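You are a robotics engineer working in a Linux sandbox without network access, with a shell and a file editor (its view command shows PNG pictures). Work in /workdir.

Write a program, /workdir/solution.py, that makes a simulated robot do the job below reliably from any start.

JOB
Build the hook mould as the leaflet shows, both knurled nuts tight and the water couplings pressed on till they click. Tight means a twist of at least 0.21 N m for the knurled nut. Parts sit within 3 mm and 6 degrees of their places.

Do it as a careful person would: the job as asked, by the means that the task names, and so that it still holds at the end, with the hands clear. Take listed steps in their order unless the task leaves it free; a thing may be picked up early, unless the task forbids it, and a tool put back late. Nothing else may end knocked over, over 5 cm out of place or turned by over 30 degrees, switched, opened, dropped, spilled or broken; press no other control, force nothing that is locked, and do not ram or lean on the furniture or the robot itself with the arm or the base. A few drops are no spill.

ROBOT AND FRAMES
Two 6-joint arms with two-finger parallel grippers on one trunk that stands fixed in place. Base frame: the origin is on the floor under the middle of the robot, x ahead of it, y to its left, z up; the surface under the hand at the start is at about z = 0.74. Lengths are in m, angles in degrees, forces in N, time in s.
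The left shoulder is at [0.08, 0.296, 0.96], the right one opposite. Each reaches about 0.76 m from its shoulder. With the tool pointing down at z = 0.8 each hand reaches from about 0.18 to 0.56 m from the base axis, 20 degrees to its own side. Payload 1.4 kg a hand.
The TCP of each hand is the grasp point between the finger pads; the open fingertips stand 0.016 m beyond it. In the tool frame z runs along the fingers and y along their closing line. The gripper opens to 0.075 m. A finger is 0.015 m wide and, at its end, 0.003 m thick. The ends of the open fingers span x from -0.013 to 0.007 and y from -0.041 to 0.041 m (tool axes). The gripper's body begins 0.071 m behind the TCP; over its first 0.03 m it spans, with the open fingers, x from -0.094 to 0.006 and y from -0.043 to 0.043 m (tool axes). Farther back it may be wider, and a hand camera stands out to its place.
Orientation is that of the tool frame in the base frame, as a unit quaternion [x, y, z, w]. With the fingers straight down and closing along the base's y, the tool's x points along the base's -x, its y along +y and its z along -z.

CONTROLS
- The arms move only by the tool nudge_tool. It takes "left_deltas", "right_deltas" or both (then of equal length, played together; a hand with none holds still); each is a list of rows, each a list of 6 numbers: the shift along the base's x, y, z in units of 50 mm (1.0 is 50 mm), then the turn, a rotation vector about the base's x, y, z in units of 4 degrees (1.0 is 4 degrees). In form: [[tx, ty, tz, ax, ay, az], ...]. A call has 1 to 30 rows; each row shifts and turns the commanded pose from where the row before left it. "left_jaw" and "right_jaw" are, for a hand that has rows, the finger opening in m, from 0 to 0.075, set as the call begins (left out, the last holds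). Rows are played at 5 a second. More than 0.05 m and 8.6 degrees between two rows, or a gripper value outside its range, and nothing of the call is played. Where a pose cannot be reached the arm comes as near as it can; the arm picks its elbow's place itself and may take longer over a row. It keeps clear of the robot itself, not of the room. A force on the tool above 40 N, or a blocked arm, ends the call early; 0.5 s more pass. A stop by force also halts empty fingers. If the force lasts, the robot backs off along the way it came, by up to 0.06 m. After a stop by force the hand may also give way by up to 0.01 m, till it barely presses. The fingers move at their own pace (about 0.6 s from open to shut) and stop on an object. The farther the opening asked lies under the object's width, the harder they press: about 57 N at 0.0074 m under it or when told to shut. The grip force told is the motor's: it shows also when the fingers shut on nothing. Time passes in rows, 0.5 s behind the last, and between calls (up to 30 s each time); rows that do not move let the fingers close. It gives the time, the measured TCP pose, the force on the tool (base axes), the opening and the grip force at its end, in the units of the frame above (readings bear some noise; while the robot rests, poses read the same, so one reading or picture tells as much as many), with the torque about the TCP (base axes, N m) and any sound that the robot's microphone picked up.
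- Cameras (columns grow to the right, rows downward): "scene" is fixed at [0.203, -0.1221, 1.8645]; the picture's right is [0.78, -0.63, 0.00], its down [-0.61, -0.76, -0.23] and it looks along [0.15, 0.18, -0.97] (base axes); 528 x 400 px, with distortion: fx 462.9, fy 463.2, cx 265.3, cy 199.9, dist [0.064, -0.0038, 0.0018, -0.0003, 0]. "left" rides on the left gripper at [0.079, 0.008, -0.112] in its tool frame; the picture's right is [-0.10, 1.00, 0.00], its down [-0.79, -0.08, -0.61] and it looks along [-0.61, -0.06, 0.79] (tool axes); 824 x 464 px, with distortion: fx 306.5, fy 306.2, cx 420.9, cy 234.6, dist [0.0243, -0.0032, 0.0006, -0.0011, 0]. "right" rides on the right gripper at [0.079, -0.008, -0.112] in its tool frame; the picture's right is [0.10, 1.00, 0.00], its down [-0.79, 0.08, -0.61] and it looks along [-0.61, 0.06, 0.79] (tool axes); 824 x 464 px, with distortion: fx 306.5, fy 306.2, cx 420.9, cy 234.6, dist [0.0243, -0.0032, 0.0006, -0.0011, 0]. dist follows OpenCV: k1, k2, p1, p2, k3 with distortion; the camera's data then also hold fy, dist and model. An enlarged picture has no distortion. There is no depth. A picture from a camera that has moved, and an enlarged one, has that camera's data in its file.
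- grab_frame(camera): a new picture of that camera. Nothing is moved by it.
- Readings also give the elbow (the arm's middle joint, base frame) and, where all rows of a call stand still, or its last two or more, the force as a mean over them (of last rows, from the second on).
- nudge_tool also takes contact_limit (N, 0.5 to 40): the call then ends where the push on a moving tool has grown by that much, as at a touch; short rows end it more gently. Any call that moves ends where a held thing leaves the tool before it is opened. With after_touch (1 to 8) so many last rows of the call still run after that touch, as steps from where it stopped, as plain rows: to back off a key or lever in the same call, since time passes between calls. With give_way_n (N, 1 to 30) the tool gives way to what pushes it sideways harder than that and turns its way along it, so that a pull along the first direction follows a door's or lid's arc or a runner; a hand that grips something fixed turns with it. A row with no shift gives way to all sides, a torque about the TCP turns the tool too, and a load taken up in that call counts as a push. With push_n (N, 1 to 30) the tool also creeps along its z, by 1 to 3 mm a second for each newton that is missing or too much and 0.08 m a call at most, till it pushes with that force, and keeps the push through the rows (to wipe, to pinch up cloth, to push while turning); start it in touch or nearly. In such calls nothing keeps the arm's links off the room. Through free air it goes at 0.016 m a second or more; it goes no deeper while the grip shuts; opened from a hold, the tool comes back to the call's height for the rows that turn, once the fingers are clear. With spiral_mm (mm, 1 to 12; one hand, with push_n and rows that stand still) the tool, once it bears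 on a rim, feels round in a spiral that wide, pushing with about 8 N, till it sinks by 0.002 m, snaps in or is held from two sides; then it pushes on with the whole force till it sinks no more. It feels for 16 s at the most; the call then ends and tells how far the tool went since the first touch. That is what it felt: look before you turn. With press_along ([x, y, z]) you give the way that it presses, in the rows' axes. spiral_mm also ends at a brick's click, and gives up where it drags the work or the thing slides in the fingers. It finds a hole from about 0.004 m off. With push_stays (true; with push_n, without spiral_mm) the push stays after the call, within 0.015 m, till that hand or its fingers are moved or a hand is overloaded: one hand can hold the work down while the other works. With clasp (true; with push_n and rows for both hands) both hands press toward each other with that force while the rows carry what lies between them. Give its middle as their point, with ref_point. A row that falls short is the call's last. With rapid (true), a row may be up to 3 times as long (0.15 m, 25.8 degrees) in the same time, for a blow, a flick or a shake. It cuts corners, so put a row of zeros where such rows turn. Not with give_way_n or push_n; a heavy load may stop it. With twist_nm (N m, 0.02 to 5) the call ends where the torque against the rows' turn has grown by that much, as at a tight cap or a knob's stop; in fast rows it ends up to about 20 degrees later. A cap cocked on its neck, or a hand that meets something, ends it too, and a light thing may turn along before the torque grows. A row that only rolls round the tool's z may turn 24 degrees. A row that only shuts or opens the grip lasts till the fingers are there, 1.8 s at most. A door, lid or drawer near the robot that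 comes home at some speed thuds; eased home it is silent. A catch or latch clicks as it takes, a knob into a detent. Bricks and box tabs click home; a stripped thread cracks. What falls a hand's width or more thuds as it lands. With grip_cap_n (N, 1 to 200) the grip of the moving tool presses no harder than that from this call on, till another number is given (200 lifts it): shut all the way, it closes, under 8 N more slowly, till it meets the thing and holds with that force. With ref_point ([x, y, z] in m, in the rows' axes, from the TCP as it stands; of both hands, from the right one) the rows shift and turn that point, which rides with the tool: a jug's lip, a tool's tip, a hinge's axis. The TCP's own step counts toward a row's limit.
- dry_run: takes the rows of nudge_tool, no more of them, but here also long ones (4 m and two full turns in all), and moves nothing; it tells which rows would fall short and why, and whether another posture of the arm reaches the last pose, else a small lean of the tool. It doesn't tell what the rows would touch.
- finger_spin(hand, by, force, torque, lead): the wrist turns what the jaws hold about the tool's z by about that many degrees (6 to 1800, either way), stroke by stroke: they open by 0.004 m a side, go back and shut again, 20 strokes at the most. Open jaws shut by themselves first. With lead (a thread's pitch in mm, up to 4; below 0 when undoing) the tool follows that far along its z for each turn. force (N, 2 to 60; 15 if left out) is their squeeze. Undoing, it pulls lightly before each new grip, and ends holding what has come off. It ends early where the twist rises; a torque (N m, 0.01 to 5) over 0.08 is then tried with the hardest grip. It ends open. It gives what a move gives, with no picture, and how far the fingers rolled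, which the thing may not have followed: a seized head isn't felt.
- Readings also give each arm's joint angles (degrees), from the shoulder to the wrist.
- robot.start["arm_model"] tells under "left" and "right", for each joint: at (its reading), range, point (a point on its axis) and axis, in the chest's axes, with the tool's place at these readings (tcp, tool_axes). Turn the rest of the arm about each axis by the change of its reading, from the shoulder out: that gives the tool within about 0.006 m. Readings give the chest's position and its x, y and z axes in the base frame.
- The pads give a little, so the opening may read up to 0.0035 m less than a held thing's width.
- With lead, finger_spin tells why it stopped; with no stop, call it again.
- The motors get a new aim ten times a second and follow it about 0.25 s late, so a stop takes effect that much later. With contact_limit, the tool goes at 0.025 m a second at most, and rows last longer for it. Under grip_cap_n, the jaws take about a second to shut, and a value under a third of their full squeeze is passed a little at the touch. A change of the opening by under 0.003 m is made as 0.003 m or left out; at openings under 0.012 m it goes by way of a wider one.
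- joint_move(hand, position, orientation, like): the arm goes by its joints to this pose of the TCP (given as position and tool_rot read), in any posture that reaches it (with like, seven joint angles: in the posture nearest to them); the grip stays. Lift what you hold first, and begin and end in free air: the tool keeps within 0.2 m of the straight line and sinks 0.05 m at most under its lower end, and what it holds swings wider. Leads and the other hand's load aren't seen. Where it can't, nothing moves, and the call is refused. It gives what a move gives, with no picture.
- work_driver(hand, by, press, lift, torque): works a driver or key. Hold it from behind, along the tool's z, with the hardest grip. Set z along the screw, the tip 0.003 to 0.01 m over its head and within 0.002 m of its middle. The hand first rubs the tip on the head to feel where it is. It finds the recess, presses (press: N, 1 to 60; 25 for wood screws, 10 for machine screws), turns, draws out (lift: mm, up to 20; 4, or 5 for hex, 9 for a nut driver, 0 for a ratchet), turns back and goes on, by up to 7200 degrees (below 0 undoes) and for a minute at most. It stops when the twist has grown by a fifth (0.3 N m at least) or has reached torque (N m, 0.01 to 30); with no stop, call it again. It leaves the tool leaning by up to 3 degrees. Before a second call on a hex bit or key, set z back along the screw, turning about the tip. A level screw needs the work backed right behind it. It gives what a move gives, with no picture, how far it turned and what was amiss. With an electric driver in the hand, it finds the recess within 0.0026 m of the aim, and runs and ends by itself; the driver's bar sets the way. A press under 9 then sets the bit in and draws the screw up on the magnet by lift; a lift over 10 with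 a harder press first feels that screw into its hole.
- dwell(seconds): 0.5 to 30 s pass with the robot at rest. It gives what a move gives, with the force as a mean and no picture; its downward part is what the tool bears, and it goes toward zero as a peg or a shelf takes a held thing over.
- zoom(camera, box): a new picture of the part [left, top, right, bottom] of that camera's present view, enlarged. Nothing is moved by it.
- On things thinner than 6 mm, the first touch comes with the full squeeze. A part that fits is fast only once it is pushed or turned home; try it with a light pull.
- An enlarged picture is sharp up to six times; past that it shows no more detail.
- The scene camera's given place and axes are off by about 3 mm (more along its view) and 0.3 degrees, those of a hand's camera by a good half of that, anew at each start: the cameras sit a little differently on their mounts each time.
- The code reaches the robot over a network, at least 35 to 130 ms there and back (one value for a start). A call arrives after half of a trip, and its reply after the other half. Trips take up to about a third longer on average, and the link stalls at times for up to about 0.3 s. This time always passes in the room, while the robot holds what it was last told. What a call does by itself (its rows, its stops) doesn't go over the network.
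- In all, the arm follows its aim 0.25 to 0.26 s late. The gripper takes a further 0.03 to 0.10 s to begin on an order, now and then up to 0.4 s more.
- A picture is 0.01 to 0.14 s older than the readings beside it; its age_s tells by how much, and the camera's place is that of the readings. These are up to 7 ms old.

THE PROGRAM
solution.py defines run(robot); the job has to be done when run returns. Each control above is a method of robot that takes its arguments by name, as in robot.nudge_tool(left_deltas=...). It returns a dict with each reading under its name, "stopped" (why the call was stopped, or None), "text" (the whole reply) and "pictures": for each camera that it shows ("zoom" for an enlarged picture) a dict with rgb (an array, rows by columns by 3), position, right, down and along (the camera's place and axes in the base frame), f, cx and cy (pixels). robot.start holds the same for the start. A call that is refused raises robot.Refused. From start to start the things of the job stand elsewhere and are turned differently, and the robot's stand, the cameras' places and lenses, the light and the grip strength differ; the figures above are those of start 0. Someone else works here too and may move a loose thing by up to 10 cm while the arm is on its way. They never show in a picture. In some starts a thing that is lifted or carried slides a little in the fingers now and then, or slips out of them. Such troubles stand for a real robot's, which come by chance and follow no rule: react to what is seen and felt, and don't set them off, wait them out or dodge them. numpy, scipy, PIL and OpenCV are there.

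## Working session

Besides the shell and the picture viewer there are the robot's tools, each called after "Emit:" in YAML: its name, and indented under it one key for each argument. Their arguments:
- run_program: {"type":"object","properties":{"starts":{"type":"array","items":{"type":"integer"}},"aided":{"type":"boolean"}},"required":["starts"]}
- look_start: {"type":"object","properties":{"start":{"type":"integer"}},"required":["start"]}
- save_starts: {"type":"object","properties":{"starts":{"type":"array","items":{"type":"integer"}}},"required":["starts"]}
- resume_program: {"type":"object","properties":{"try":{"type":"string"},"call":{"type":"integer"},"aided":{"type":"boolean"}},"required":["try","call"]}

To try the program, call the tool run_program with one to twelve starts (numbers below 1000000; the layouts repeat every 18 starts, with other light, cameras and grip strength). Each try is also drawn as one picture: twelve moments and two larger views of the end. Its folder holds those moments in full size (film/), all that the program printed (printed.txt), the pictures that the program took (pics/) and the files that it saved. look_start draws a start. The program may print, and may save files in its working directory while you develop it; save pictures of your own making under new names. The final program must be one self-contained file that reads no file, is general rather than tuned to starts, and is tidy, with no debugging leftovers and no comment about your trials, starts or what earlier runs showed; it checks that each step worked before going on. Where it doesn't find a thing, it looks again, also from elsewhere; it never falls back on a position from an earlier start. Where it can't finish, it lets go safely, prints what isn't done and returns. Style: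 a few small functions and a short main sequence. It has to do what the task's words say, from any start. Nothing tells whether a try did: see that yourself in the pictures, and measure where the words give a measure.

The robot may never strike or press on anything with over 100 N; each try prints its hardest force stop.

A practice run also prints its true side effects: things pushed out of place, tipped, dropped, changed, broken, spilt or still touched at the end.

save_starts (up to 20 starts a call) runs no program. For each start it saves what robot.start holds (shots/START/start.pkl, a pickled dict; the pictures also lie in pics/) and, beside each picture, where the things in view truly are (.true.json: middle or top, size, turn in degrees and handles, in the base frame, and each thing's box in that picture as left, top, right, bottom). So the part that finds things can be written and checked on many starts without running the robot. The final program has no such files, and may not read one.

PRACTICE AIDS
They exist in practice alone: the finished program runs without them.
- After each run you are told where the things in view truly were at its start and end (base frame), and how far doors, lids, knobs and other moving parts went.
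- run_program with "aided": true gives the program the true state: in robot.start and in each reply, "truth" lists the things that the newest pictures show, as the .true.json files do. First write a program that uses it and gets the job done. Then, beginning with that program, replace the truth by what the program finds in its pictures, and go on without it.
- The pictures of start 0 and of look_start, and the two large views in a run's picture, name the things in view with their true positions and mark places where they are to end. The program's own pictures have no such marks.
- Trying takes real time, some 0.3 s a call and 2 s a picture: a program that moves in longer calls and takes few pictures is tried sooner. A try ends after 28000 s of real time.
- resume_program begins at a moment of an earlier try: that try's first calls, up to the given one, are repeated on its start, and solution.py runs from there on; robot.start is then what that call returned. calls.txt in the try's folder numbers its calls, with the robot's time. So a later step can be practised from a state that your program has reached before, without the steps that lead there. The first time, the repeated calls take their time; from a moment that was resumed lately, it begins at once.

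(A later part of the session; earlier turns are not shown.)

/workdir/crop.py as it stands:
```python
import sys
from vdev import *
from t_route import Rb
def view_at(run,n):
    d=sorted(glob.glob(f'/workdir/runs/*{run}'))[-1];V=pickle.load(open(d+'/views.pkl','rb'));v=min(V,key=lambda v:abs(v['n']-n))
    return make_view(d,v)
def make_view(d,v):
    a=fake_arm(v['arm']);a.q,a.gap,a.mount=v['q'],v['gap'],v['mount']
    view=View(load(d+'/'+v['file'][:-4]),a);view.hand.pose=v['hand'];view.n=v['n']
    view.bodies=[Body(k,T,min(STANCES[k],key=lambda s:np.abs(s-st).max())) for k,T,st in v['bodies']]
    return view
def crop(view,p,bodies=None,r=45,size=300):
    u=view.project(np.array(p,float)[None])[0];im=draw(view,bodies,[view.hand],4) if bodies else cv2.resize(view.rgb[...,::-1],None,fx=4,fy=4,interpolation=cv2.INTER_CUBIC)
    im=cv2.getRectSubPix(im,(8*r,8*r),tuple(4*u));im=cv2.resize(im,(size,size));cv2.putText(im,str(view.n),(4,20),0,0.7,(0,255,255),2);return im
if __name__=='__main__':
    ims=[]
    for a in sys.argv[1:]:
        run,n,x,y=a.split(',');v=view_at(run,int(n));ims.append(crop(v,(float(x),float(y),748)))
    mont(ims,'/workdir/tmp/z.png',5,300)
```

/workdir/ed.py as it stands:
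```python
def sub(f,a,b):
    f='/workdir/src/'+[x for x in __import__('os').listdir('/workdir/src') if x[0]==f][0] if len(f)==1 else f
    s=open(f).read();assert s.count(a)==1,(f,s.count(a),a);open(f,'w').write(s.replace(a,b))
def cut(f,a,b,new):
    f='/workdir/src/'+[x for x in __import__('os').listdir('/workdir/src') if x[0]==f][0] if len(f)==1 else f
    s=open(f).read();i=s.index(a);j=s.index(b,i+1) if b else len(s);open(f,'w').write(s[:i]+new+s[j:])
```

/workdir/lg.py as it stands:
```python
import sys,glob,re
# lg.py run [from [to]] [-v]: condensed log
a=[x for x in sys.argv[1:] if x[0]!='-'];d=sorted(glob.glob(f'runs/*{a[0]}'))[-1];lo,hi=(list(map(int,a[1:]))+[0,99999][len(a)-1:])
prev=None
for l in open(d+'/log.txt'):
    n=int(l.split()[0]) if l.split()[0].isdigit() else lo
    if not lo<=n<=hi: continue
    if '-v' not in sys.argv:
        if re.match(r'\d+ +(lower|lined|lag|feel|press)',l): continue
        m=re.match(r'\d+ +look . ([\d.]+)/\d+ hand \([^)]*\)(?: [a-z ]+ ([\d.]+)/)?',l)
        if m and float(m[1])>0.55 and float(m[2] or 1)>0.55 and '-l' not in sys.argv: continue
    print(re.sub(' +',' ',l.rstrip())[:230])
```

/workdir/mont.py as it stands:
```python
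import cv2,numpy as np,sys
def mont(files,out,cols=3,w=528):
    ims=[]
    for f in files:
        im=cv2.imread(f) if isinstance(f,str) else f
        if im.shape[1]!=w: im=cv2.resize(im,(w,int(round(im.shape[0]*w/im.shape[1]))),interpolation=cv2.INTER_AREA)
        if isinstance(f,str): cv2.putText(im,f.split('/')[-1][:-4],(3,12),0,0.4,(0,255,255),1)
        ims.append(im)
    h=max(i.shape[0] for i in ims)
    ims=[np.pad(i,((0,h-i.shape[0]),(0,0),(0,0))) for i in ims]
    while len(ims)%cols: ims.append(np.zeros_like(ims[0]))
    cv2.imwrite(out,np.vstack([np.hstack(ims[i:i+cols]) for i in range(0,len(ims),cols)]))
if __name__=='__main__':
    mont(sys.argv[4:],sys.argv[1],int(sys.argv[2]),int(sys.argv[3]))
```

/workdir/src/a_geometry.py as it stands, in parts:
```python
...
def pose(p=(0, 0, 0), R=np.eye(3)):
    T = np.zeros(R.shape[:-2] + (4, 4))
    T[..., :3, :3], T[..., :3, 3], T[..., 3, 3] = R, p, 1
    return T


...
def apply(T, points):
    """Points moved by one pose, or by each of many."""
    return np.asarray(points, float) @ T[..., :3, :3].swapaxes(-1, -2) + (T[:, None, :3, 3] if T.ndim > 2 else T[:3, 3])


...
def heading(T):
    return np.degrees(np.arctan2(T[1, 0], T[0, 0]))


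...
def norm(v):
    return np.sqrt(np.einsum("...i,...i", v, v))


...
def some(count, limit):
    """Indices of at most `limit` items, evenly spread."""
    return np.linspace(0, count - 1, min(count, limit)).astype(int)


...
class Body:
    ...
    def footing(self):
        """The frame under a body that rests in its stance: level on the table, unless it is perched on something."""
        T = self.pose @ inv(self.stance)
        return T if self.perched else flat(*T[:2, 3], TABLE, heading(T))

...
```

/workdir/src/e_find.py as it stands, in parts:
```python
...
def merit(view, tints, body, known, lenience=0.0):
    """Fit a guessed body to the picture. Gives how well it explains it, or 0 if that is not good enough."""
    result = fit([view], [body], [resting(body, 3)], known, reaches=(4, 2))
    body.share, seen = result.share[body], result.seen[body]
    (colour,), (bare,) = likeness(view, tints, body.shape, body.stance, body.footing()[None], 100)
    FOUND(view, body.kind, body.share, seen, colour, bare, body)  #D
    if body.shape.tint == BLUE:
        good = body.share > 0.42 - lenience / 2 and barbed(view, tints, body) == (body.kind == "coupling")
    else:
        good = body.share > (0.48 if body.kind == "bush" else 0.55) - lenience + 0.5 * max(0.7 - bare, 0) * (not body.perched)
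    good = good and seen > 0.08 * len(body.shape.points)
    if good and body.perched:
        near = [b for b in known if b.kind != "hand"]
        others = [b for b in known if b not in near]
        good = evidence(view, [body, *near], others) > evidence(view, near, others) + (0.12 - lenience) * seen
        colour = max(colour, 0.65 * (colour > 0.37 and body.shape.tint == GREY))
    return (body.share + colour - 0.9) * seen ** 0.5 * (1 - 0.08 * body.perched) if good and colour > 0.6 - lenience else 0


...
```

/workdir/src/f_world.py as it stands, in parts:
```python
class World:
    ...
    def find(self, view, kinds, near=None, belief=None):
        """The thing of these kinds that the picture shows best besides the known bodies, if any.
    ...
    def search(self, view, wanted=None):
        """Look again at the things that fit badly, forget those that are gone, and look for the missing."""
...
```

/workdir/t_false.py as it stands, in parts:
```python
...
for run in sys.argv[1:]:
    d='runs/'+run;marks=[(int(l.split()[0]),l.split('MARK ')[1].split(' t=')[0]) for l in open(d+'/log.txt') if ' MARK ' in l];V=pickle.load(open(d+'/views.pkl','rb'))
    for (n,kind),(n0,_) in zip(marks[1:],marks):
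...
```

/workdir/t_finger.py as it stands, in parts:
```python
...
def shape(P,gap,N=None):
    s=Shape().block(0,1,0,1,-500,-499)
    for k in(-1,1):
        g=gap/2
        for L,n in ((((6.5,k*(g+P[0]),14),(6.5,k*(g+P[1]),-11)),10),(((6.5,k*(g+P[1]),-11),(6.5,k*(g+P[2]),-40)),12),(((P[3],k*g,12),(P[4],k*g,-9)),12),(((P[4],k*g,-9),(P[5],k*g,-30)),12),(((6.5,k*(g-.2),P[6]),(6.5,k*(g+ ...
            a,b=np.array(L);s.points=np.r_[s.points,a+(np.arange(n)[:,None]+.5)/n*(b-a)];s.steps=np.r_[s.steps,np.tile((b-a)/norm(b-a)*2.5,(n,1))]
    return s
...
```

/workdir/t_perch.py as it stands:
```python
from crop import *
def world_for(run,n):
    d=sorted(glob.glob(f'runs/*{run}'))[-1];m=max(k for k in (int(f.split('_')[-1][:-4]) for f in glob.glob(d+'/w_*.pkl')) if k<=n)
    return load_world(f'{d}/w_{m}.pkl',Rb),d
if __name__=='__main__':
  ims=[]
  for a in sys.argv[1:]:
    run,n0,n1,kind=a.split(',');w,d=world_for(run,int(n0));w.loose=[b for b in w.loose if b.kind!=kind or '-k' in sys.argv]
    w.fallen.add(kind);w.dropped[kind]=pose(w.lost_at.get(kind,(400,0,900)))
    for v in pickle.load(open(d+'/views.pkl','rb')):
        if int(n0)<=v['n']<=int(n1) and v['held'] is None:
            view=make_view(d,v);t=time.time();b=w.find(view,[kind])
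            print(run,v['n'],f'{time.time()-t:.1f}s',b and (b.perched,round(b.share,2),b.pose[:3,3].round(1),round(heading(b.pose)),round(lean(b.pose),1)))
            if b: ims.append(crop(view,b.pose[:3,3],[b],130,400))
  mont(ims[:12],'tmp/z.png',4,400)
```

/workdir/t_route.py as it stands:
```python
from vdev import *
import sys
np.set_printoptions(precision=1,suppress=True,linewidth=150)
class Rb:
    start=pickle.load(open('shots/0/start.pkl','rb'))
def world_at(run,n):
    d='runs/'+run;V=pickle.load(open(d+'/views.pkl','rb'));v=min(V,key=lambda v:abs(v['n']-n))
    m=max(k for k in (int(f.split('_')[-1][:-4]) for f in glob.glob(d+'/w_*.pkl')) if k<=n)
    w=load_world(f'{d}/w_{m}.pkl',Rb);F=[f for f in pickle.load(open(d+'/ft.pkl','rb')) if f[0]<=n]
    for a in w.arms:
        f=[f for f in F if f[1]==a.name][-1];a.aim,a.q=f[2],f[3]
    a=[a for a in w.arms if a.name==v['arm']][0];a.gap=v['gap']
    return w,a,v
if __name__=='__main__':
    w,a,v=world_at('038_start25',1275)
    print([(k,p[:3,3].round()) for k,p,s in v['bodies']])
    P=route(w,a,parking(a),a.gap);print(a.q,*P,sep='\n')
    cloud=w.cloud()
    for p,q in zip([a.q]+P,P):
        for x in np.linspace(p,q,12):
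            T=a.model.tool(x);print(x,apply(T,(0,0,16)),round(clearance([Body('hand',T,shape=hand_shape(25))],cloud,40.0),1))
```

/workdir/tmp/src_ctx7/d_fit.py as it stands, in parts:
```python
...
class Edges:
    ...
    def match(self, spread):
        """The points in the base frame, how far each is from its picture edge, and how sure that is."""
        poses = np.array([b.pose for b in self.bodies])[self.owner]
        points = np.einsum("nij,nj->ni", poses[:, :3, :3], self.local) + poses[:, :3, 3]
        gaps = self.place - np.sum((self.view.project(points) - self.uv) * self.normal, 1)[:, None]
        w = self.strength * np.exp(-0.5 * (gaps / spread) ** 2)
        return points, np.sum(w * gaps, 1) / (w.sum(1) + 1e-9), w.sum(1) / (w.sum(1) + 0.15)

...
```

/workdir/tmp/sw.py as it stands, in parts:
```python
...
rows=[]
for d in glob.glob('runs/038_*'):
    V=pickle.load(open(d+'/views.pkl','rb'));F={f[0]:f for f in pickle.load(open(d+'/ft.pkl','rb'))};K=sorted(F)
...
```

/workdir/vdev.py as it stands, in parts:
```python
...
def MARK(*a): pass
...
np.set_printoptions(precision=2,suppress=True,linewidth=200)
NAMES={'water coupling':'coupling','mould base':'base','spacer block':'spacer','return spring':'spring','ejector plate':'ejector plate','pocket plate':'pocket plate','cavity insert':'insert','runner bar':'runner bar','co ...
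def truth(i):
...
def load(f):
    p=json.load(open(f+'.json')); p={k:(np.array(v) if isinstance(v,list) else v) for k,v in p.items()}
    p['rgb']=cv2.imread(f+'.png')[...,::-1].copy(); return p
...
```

```bash
cd /workdir && cat > t_blue.py <<'E'
from t_perch import *
import vdev,collections
for run in sys.argv[1:]:
    d='runs/'+run;n=min(int(f.split('_')[-1][:-4]) for f in glob.glob(d+'/w_*.pkl'));w,_=world_for(run,n)
    old=[(b.kind[0],*b.pose[:2,3].round().astype(int).tolist()) for b in w.loose if b.shape.tint==BLUE];C=[]
    keep=[b for b in w.loose if b.shape.tint!=BLUE]
    for v in pickle.load(open(d+'/views.pkl','rb')):
        if v['n']>n: break
        view=make_view(d,v);w.loose=list(keep)
        for k in ('coupling','spring'):
            for _ in range(3):
                b=w.find(view,[k])
                if not b: break
                w.loose.append(b);c=[c for c in C if norm(c[0]-b.pose[:2,3])<20]
                if not c: C.append((b.pose[:2,3],[]));c=C[-1:]
                c[0][1].append(k[0]+('%d'%(heading(b.footing())%360//30) if k[0]=='c' else ''))
    print(run[9:],old,'\n    ',*[f"{p.round().astype(int)} {''.join(l)};" for p,l in C])
E
python t_blue.py 041_start202 041_start204 041_start206 041_start207 041_start209 041_start210 > tmp/p1.txt & python t_blue.py 041_start211 041_start212 041_start213 041_start214 041_start215 041_start216 > tmp/p2.txt; wait; cat tmp/p1.txt tmp/p2.txt
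```

```text
202 [('s', 424, 159), ('s', 345, 316), ('c', 589, 245), ('c', 457, -80)] 
     [589 247] c2c2c2s; [421 159] sssssss; [335 318] c10c10c11c11c10c11; [461 -69] ssssssss;
204 [('s', 395, -129), ('s', 387, 150), ('c', 302, 380), ('c', 407, 321)] 
     [407 318] c7c7c7c7c7; [ 395 -128] sssssss; [387 150] ssssssss; [303 380] c4c4c4c4;
206 [('s', 324, -218), ('s', 282, 125), ('c', 300, 337), ('c', 449, 205)] 
     [449 208] c3c3c3c3c4; [ 323 -215] ssssssss; [300 335] c9c9c10c10c9; [282 125] sssssss;
207 [('s', 606, 8), ('c', 379, 306), ('s', 532, 450)] 
     [378 309] c0c0c0c0c0c0c0; [532 458] c9c9c9; [ 367 -135] ssssssss; [608  12] ssssssss;
209 [('s', 268, -8), ('c', 337, 177), ('s', 567, 163), ('c', 344, -333)] 
     [337 180] c0c0c0c0c0c0c0c0; [570 172] c9c9c9c9c9; [ 348 -340] sssssss; [267  -9] sssssss;
210 [('c', 411, 481), ('s', 384, 470), ('s', 301, 105), ('c', 419, 328)] 
     [410 483] c0c0c0c0c0; [417 328] c8c8c8sc8; [382 471] ssss; [301 106] ssssssss;
211 [('c', 677, 500), ('s', 470, 333), ('s', 292, 152), ('c', 620, -266)] 
     [479 331] c4c3c4c4c4c4c4; [296 144] c3c3c3c3c3c11c3; [ 628 -267] sssss; [690 502] ss;
212 [('s', 280, -133), ('s', 402, 258), ('c', 605, 476), ('c', 477, 360)] 
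     [476 358] c7c7c7; [ 279 -132] sssssss; [401 258] sssssss; [606 478] ssc1s;
213 [('s', 293, 294), ('c', 515, -45), ('s', 439, 151), ('c', 405, -308)] 
     [433 156] c10c10c10c10c10c11; [513 -45] c4c4c3c4c4c4; [ 411 -315] sssssss; [292 295] ssssss;
214 [('s', 421, -373), ('s', 529, 341), ('c', 319, 233), ('c', 490, 353)] 
     [319 231] c2c2c2c2c2c2ss; [488 351] c6c6c6; [ 422 -370] ssssss; [528 341] ssssss;
215 [('s', 300, 363), ('c', 292, 251), ('s', 253, 183), ('c', 493, -226)] 
     [ 503 -221] ssssssss; [292 251] c2c2c2c2c2ss; [246 188] c10c10c10c9c10; [299 363] ssss;
216 [('s', 315, 290), ('s', 374, -96), ('c', 299, 395), ('c', 481, 267)] 
     [479 269] c5c5c5c5c5c5c5; [315 289] sssssss; [374 -94] ssssssss; [299 402] sc2c2c2; [470 221] c10;
```

View /workdir/tmp/z.png

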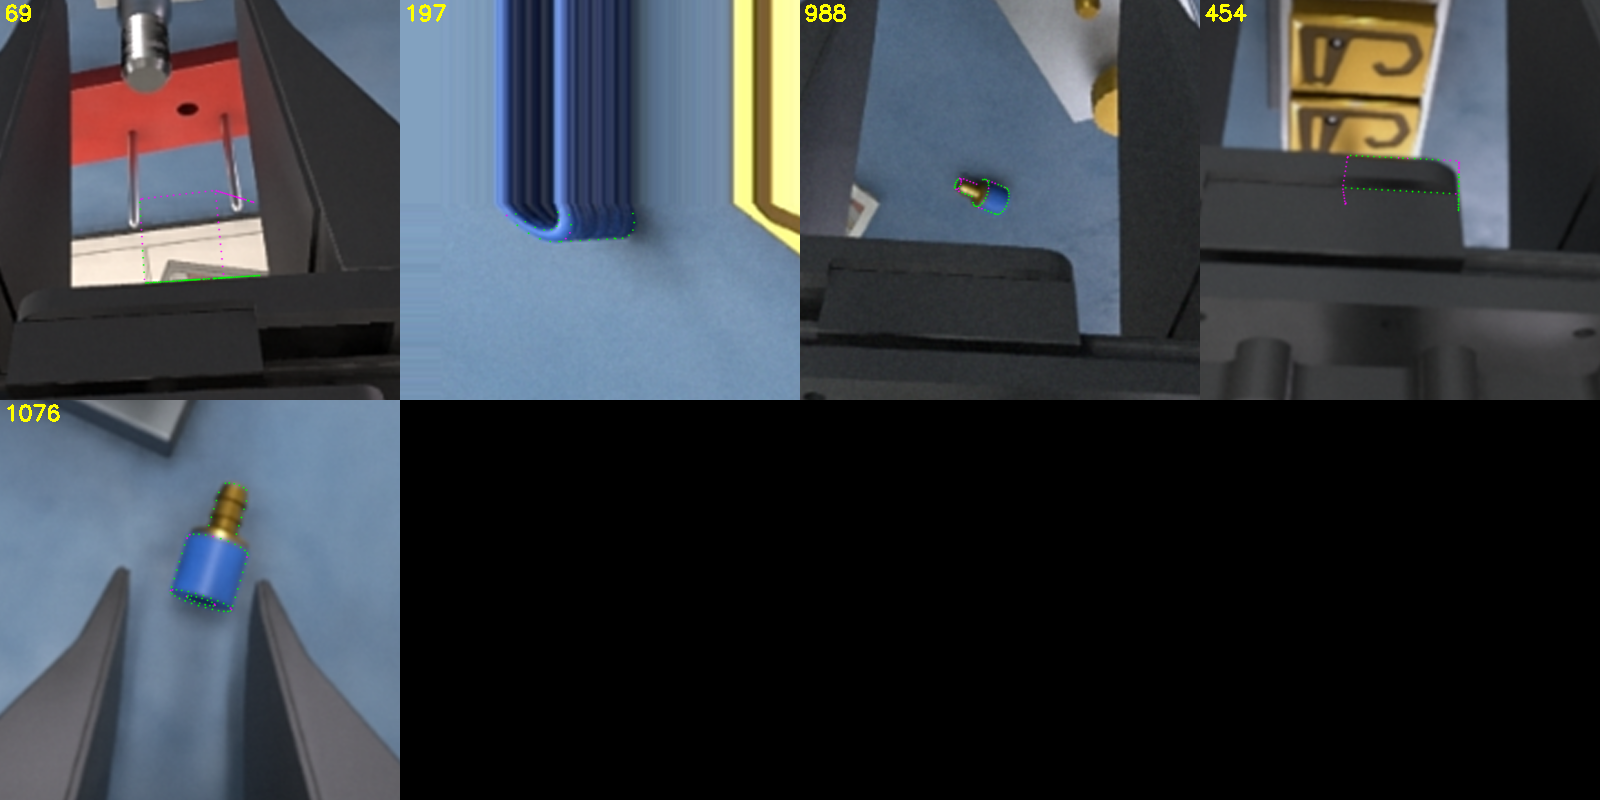

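```bash
cd /workdir && python - <<'E'
from ed import *
sub('e','good = good and seen > 0.08 * len(body.shape.points)','good = good and seen > 0.08 * (1 + body.perched) * len(body.shape.points)')
import glob,re,collections
S=collections.defaultdict(list)
for d in sorted(glob.glob('runs/041_*')+glob.glob('runs/038_*')):
    kind=None;cur=[];last=''
    for l in list(open(d+'/log.txt'))+['0 MARK end t=']:
        if ' look ' in l: last=l
        if ' MARK ' in l:
            if cur: S[kind].append((d[14:],cur))
            kind=l.split('MARK ')[1].split(' t=')[0];cur=[]
        m=re.match(r'(\d+) +seated (\S+) (\S+) (.*)',l)
        if m: t=re.search(r'true\((.*?)\)',last);cur.append((m[1],m[2],m[3],t and t[1]))
for k,v in S.items():
    ok=lambda c:c[1]!='None' and float(c[1])>0.45 and float(c[2])<2.5
    print(k,len(v),'second look',sum(len(c)>1 for _,c in v),'max rise ok',max(float(c[-1][2]) for _,c in v if ok(c[-1])),'min share',min(float(c[-1][1]) for _,c in v if ok(c[-1])),[(r,c) for r,c in v if not ok(c[-1])])
E
```

```text
spacer 36 second look 0 max rise ok 2.31 min share 0.78 []
ejector plate 14 second look 0 max rise ok 0.99 min share 0.71 []
spring 27 second look 1 max rise ok 2.43 min share 0.65 []
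pocket plate 13 second look 0 max rise ok 0.48 min share 0.77 []
insert 52 second look 1 max rise ok 2.37 min share 0.72 []
runner bar 12 second look 0 max rise ok 2.0 min share 0.72 []
cover plate 12 second look 0 max rise ok 1.27 min share 0.8 []
nut 24 second look 0 max rise ok 1.23 min share 0.7 []
bush 10 second look 1 max rise ok 1.52 min share 0.57 [('216', [('1219', '0.60', '3.55', '0.1 -0.0 -0.8 0.0 0.2'), ('1221', '0.52', '3.21', '-1.5 -0.1 1.3 0.0 -5.7')])]
ring 10 second look 0 max rise ok 1.98 min share 0.52 []
coupling 18 second look 2 max rise ok 1.85 min share 0.56 []
```

```bash
cd /workdir && python lg.py 041_start216 160 345 -v | grep -v "feel\|lag" | sed -E 's/look . [0-9.]+\/[0-9]+ hand \([^)]*\)//' | cut -c1-110 | head -64; python lg.py 041_start213 960 970 -v | cut -c1-170;  python lg.py 041_start210 583 632 | cut -c1-170
```

```text
164  spring 0.74/53 true(0.5 -0.7 0.6 0.0 0.0) coupling:0.28
167  spring 0.64/54 true(0.9 -2.2 -4.4 0.0 0.6) cover plate:0.20
170  spring 0.66/54 true(0.4 -2.2 -4.4 0.0 0.7) spacer:0.26
170 lined 28.50 (1.3 27.0)
173  spring 0.64/54 true(0.4 -2.9 -3.0 0.0 0.7)
173 lined 20.50 (1.0 20.6)
179  spring 0.66/54 true(0.5 -2.0 -3.5 0.0 0.8)
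179 lined 20.50 (1.1 20.1)
182 lower 17.50 (0.1 21.5)
184 rub 0.80 0.20 16.72
186 lower 12.62 (0.6 10.9)
187 lower 9.62 (1.4 7.7)
188 lower 6.62 (1.3 7.6)
189 lower -1.38 (1.2 3.4)
190 press 1.00 (1.8 4.4)
191 press 2.00 (1.9 4.3)
192 press 3.00 (1.5 4.2)
193 ended 4.12
201 astray 0.47 0.74 (-2.4 -1.3 -0.0 -0.0 -0.4 0.3)
201  spring 0.65/54 true(0.0 -2.1 -3.9 0.0 2.4)
201 lined 28.50 (3.0 29.5)
209  spring 0.56/54 true(0.3 -2.2 -2.9 0.0 2.4) spacer:0.34
209 lined 20.50 (1.1 22.5)
215  spring 0.62/54 true(0.5 -2.0 -3.1 0.0 1.7)
215 lined 20.50 (1.1 19.7)
218 lower 17.50 (0.5 20.5)
219 lower 14.50 (0.7 19.4)
221 rub 0.80 1.24 14.15
223 lower 11.25 (1.2 10.3)
224 lower 8.25 (1.0 8.1)
225 lower 5.25 (0.8 5.3)
226 lower -2.75 (1.1 2.8)
227 press 1.00 (2.5 3.3)
228 press 2.00 (1.2 3.6)
229 press 3.00 (1.5 3.5)
230 ended 5.16
233  spring 0.64/54 true(0.1 -2.2 -3.5 0.0 0.8) cover plate:0.03
233 lined 28.50 (2.3 28.1)
238  spring 0.57/54 true(0.1 -2.0 -3.6 0.0 0.5)
238 lined 20.50 (1.1 20.2)
244  spring 0.59/54 true(0.3 -2.5 -3.2 0.0 0.8)
244 lined 20.50 (0.6 20.8)
245 lower 17.50 (0.5 20.4)
246 lower 14.50 (0.7 19.9)
248 rub 0.80 1.05 16.22
250 lower 11.62 (1.4 12.4)
251 lower 8.62 (0.8 7.8)
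252 lower 5.62 (1.3 6.9)
253 lower -2.38 (0.9 2.8)
254 press 1.00 (1.9 3.3)
255 press 2.00 (1.5 3.3)
256 press 3.00 (1.5 3.0)
257 ended 3.93
262  spring 0.59/54 true(0.3 -2.9 -3.7 0.0 0.6) spacer:0.45
262 lined 28.50 (2.2 29.3)
270  spring 0.62/54 true(0.2 -2.5 -3.2 0.0 -0.1) spacer:0.34
270 lined 20.50 (0.5 22.8)
278 lower 17.50 (0.7 10.6)
279 lower 14.50 (0.6 13.5)
280 lower 11.50 (0.4 13.6)
281 lower 3.50 (0.6 9.7)
283 rub 0.80 1.71 3.50
284 rub 1.10 1.70 3.50
285 rub 1.40 0.91 3.39
960 look r 0.78/870 hand (0.1 -0.1 0.2 -0.0 0.0 -0.0) runner bar 0.80/56 true(-0.8 0.8 -0.4 -0.1 -3.0)
960 seated 0.80 1.11 (-0.3 0.2 0.5 -0.6 -2.9 -0.0)
960 MARK cover plate t=1834 cpu=178
960 PLAN right cover plate (595.0 -407.4) cost 9.34 w 56.00 tilt 30 to (406.3 -98.3) tilt 30
961 lag (0.1 4.5 -7.9 4.2 0.1 0.3) (-7.8 68.1 36.0 79.3 29.6 89.2)
962 look r 0.53/232 hand (1.8 -1.1 0.6 0.2 0.1 -0.1) cover plate 0.34/115 true(0.1 -2.2 0.0 -0.5 0.0) cover plate:0.34
963 lag (0.0 7.5 -9.6 5.4 0.1 0.4) (-7.9 73.8 35.6 78.2 29.8 89.1)
964 lag (-0.2 9.9 -8.6 5.5 -0.4 0.1) (-7.8 74.5 34.6 79.4 30.3 89.6)
964 PRINT held up (-0.2 9.9 -8.6 5.5 -0.4 0.1) (0.1 4.5 -7.9 4.2 0.1 0.3) 23.70 -8.96
965 lag (-0.2 4.0 -6.9 4.1 -0.5 -0.1) (-7.5 74.9 33.5 79.5 30.9 90.0)
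965 PRINT the fingers do not get round the cover plate
966 lag (0.0 4.3 -6.9 5.1 -0.0 -0.1) (-7.5 70.7 40.4 74.5 31.0 90.1)
967 lag (-0.1 3.1 -5.9 3.8 -0.1 0.0) (-7.4 71.9 39.4 75.7 31.0 90.0)
968 lag (-0.1 2.3 -6.2 3.5 0.1 -0.0) (-7.3 68.1 41.5 77.7 30.9 90.0)
968 MARK cover plate t=1853 cpu=182
968 PLAN right cover plate (600.2 -409.3) cost 12.89 w 7.20 tilt 30 to (558.0 -418.9) stage 0>0 tilt 30
970 look r 0.71/885 hand (-1.9 0.0 -1.4 0.3 0.0 -0.2) cover plate 0.68/106 true(-2.4 1.2 0.0 -0.4 0.0)
583 seated 0.79 -0.47 (-0.4 0.1 8.1 -0.8 -0.9 -0.0)
583 MARK nut t=811 cpu=69
583 PLAN left nut (583.1 335.3) cost 1.43 w 29.40 tilt 20 to (395.9 192.8) tilt 20
597 ! nudge_tool stopped in row 6 (left hand): the held thing left the tool; the commanded pose is now the measured one
597 PRINT stopped in row 6 (left hand): the held thing left the tool; the commanded pose is now the measured one
600 MARK nut t=837 cpu=71
604 PLAN left nut (618.8 309.0) cost 15.63 w 29.80 tilt 40 to (298.6 340.8) stage 180>90 tilt 56
629 PRINT held up (-0.0 5.1 2.2 -2.3 -0.2 0.4) (-0.0 0.3 0.5 -0.3 -0.3 0.2) 4.17 3.53
```

```bash
cd /workdir && cat > t_hist.py <<'E'
from crop import *
# t_hist.py run x y n0 n1 : crops of a place over time
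run,x,y,n0,n1=sys.argv[1:];d=sorted(glob.glob(f'runs/*{run}'))[-1];p=np.array([float(x),float(y),752]);L=[]
for v in pickle.load(open(d+'/views.pkl','rb')):
    if int(n0)<=v['n']<=int(n1):
        cam=v['hand']@v['mount'];q=apply(inv(cam),p)
        if 60<q[2]<420 and abs(q[0])<1.1*q[2] and -0.7*q[2]<q[1]<0.1*q[2]: L.append(v)
mont([crop(make_view(d,L[i]),p,None,70,220) for i in some(len(L),21)],'tmp/z.png',7,220)
E
python t_hist.py 041_start215 290 -285 0 890; python lg.py 041_start215 0 890 | grep "PLAN" | cut -c1-100 | sed -n 5,22p
```

```text
195 PLAN right spring (253.0 183.0) cost 3.61 w 15.60 tilt 20 to (375.2 -127.1) tilt 20
212 PLAN right spring (502.2 -222.4) cost 0.54 w 15.60 tilt 0 to (375.2 -127.1) tilt 0
241 PLAN left pocket plate (433.7 195.2) cost 0.97 w 56 tilt 20 to (372.6 -78.1) tilt 20
297 PLAN right insert (239.8 112.9) cost 1.16 w 48 tilt 10 to (368.3 -9.0) tilt 10
335 PLAN right insert (503.4 -267.0) cost 1.31 w 48 tilt 0 to (376.2 -147.2) tilt 0
367 PLAN left insert (523.9 207.0) cost 2.52 w 48 tilt 20 to (374.0 -107.3) tilt 20
400 PLAN right insert (203.3 -438.9) cost 15.73 w 62 tilt 10 to (312.5 -441.9) stage 0>0 tilt 10
424 PLAN right insert (314.4 -443.1) cost 1.42 w 48 tilt 0 to (371.0 -49.0) tilt 0
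429 PLAN right insert (311.4 -439.3) cost 3.42 w 48 tilt 0 to (371.0 -49.0) tilt 0
467 PLAN right runner bar (551.9 -134.9) cost 4.15 w 48 tilt 30 to (372.7 -78.2) tilt 30
508 PLAN right cover plate (564.2 -355.6) cost 0.92 w 56.00 tilt 10 to (372.6 -78.1) tilt 10
556 PLAN right nut (358.5 -503.8) cost 0.26 w 29.40 tilt 10 to (378.2 -184.0) tilt 10
589 PLAN left nut (192.7 255.1) cost 7.93 w 29.40 tilt 20 to (367.0 27.7) tilt 20
883 PLAN right bush (274.0 -263.6) cost 0.34 w 22 tilt 10 to (373.4 -78.4) tilt 10
```

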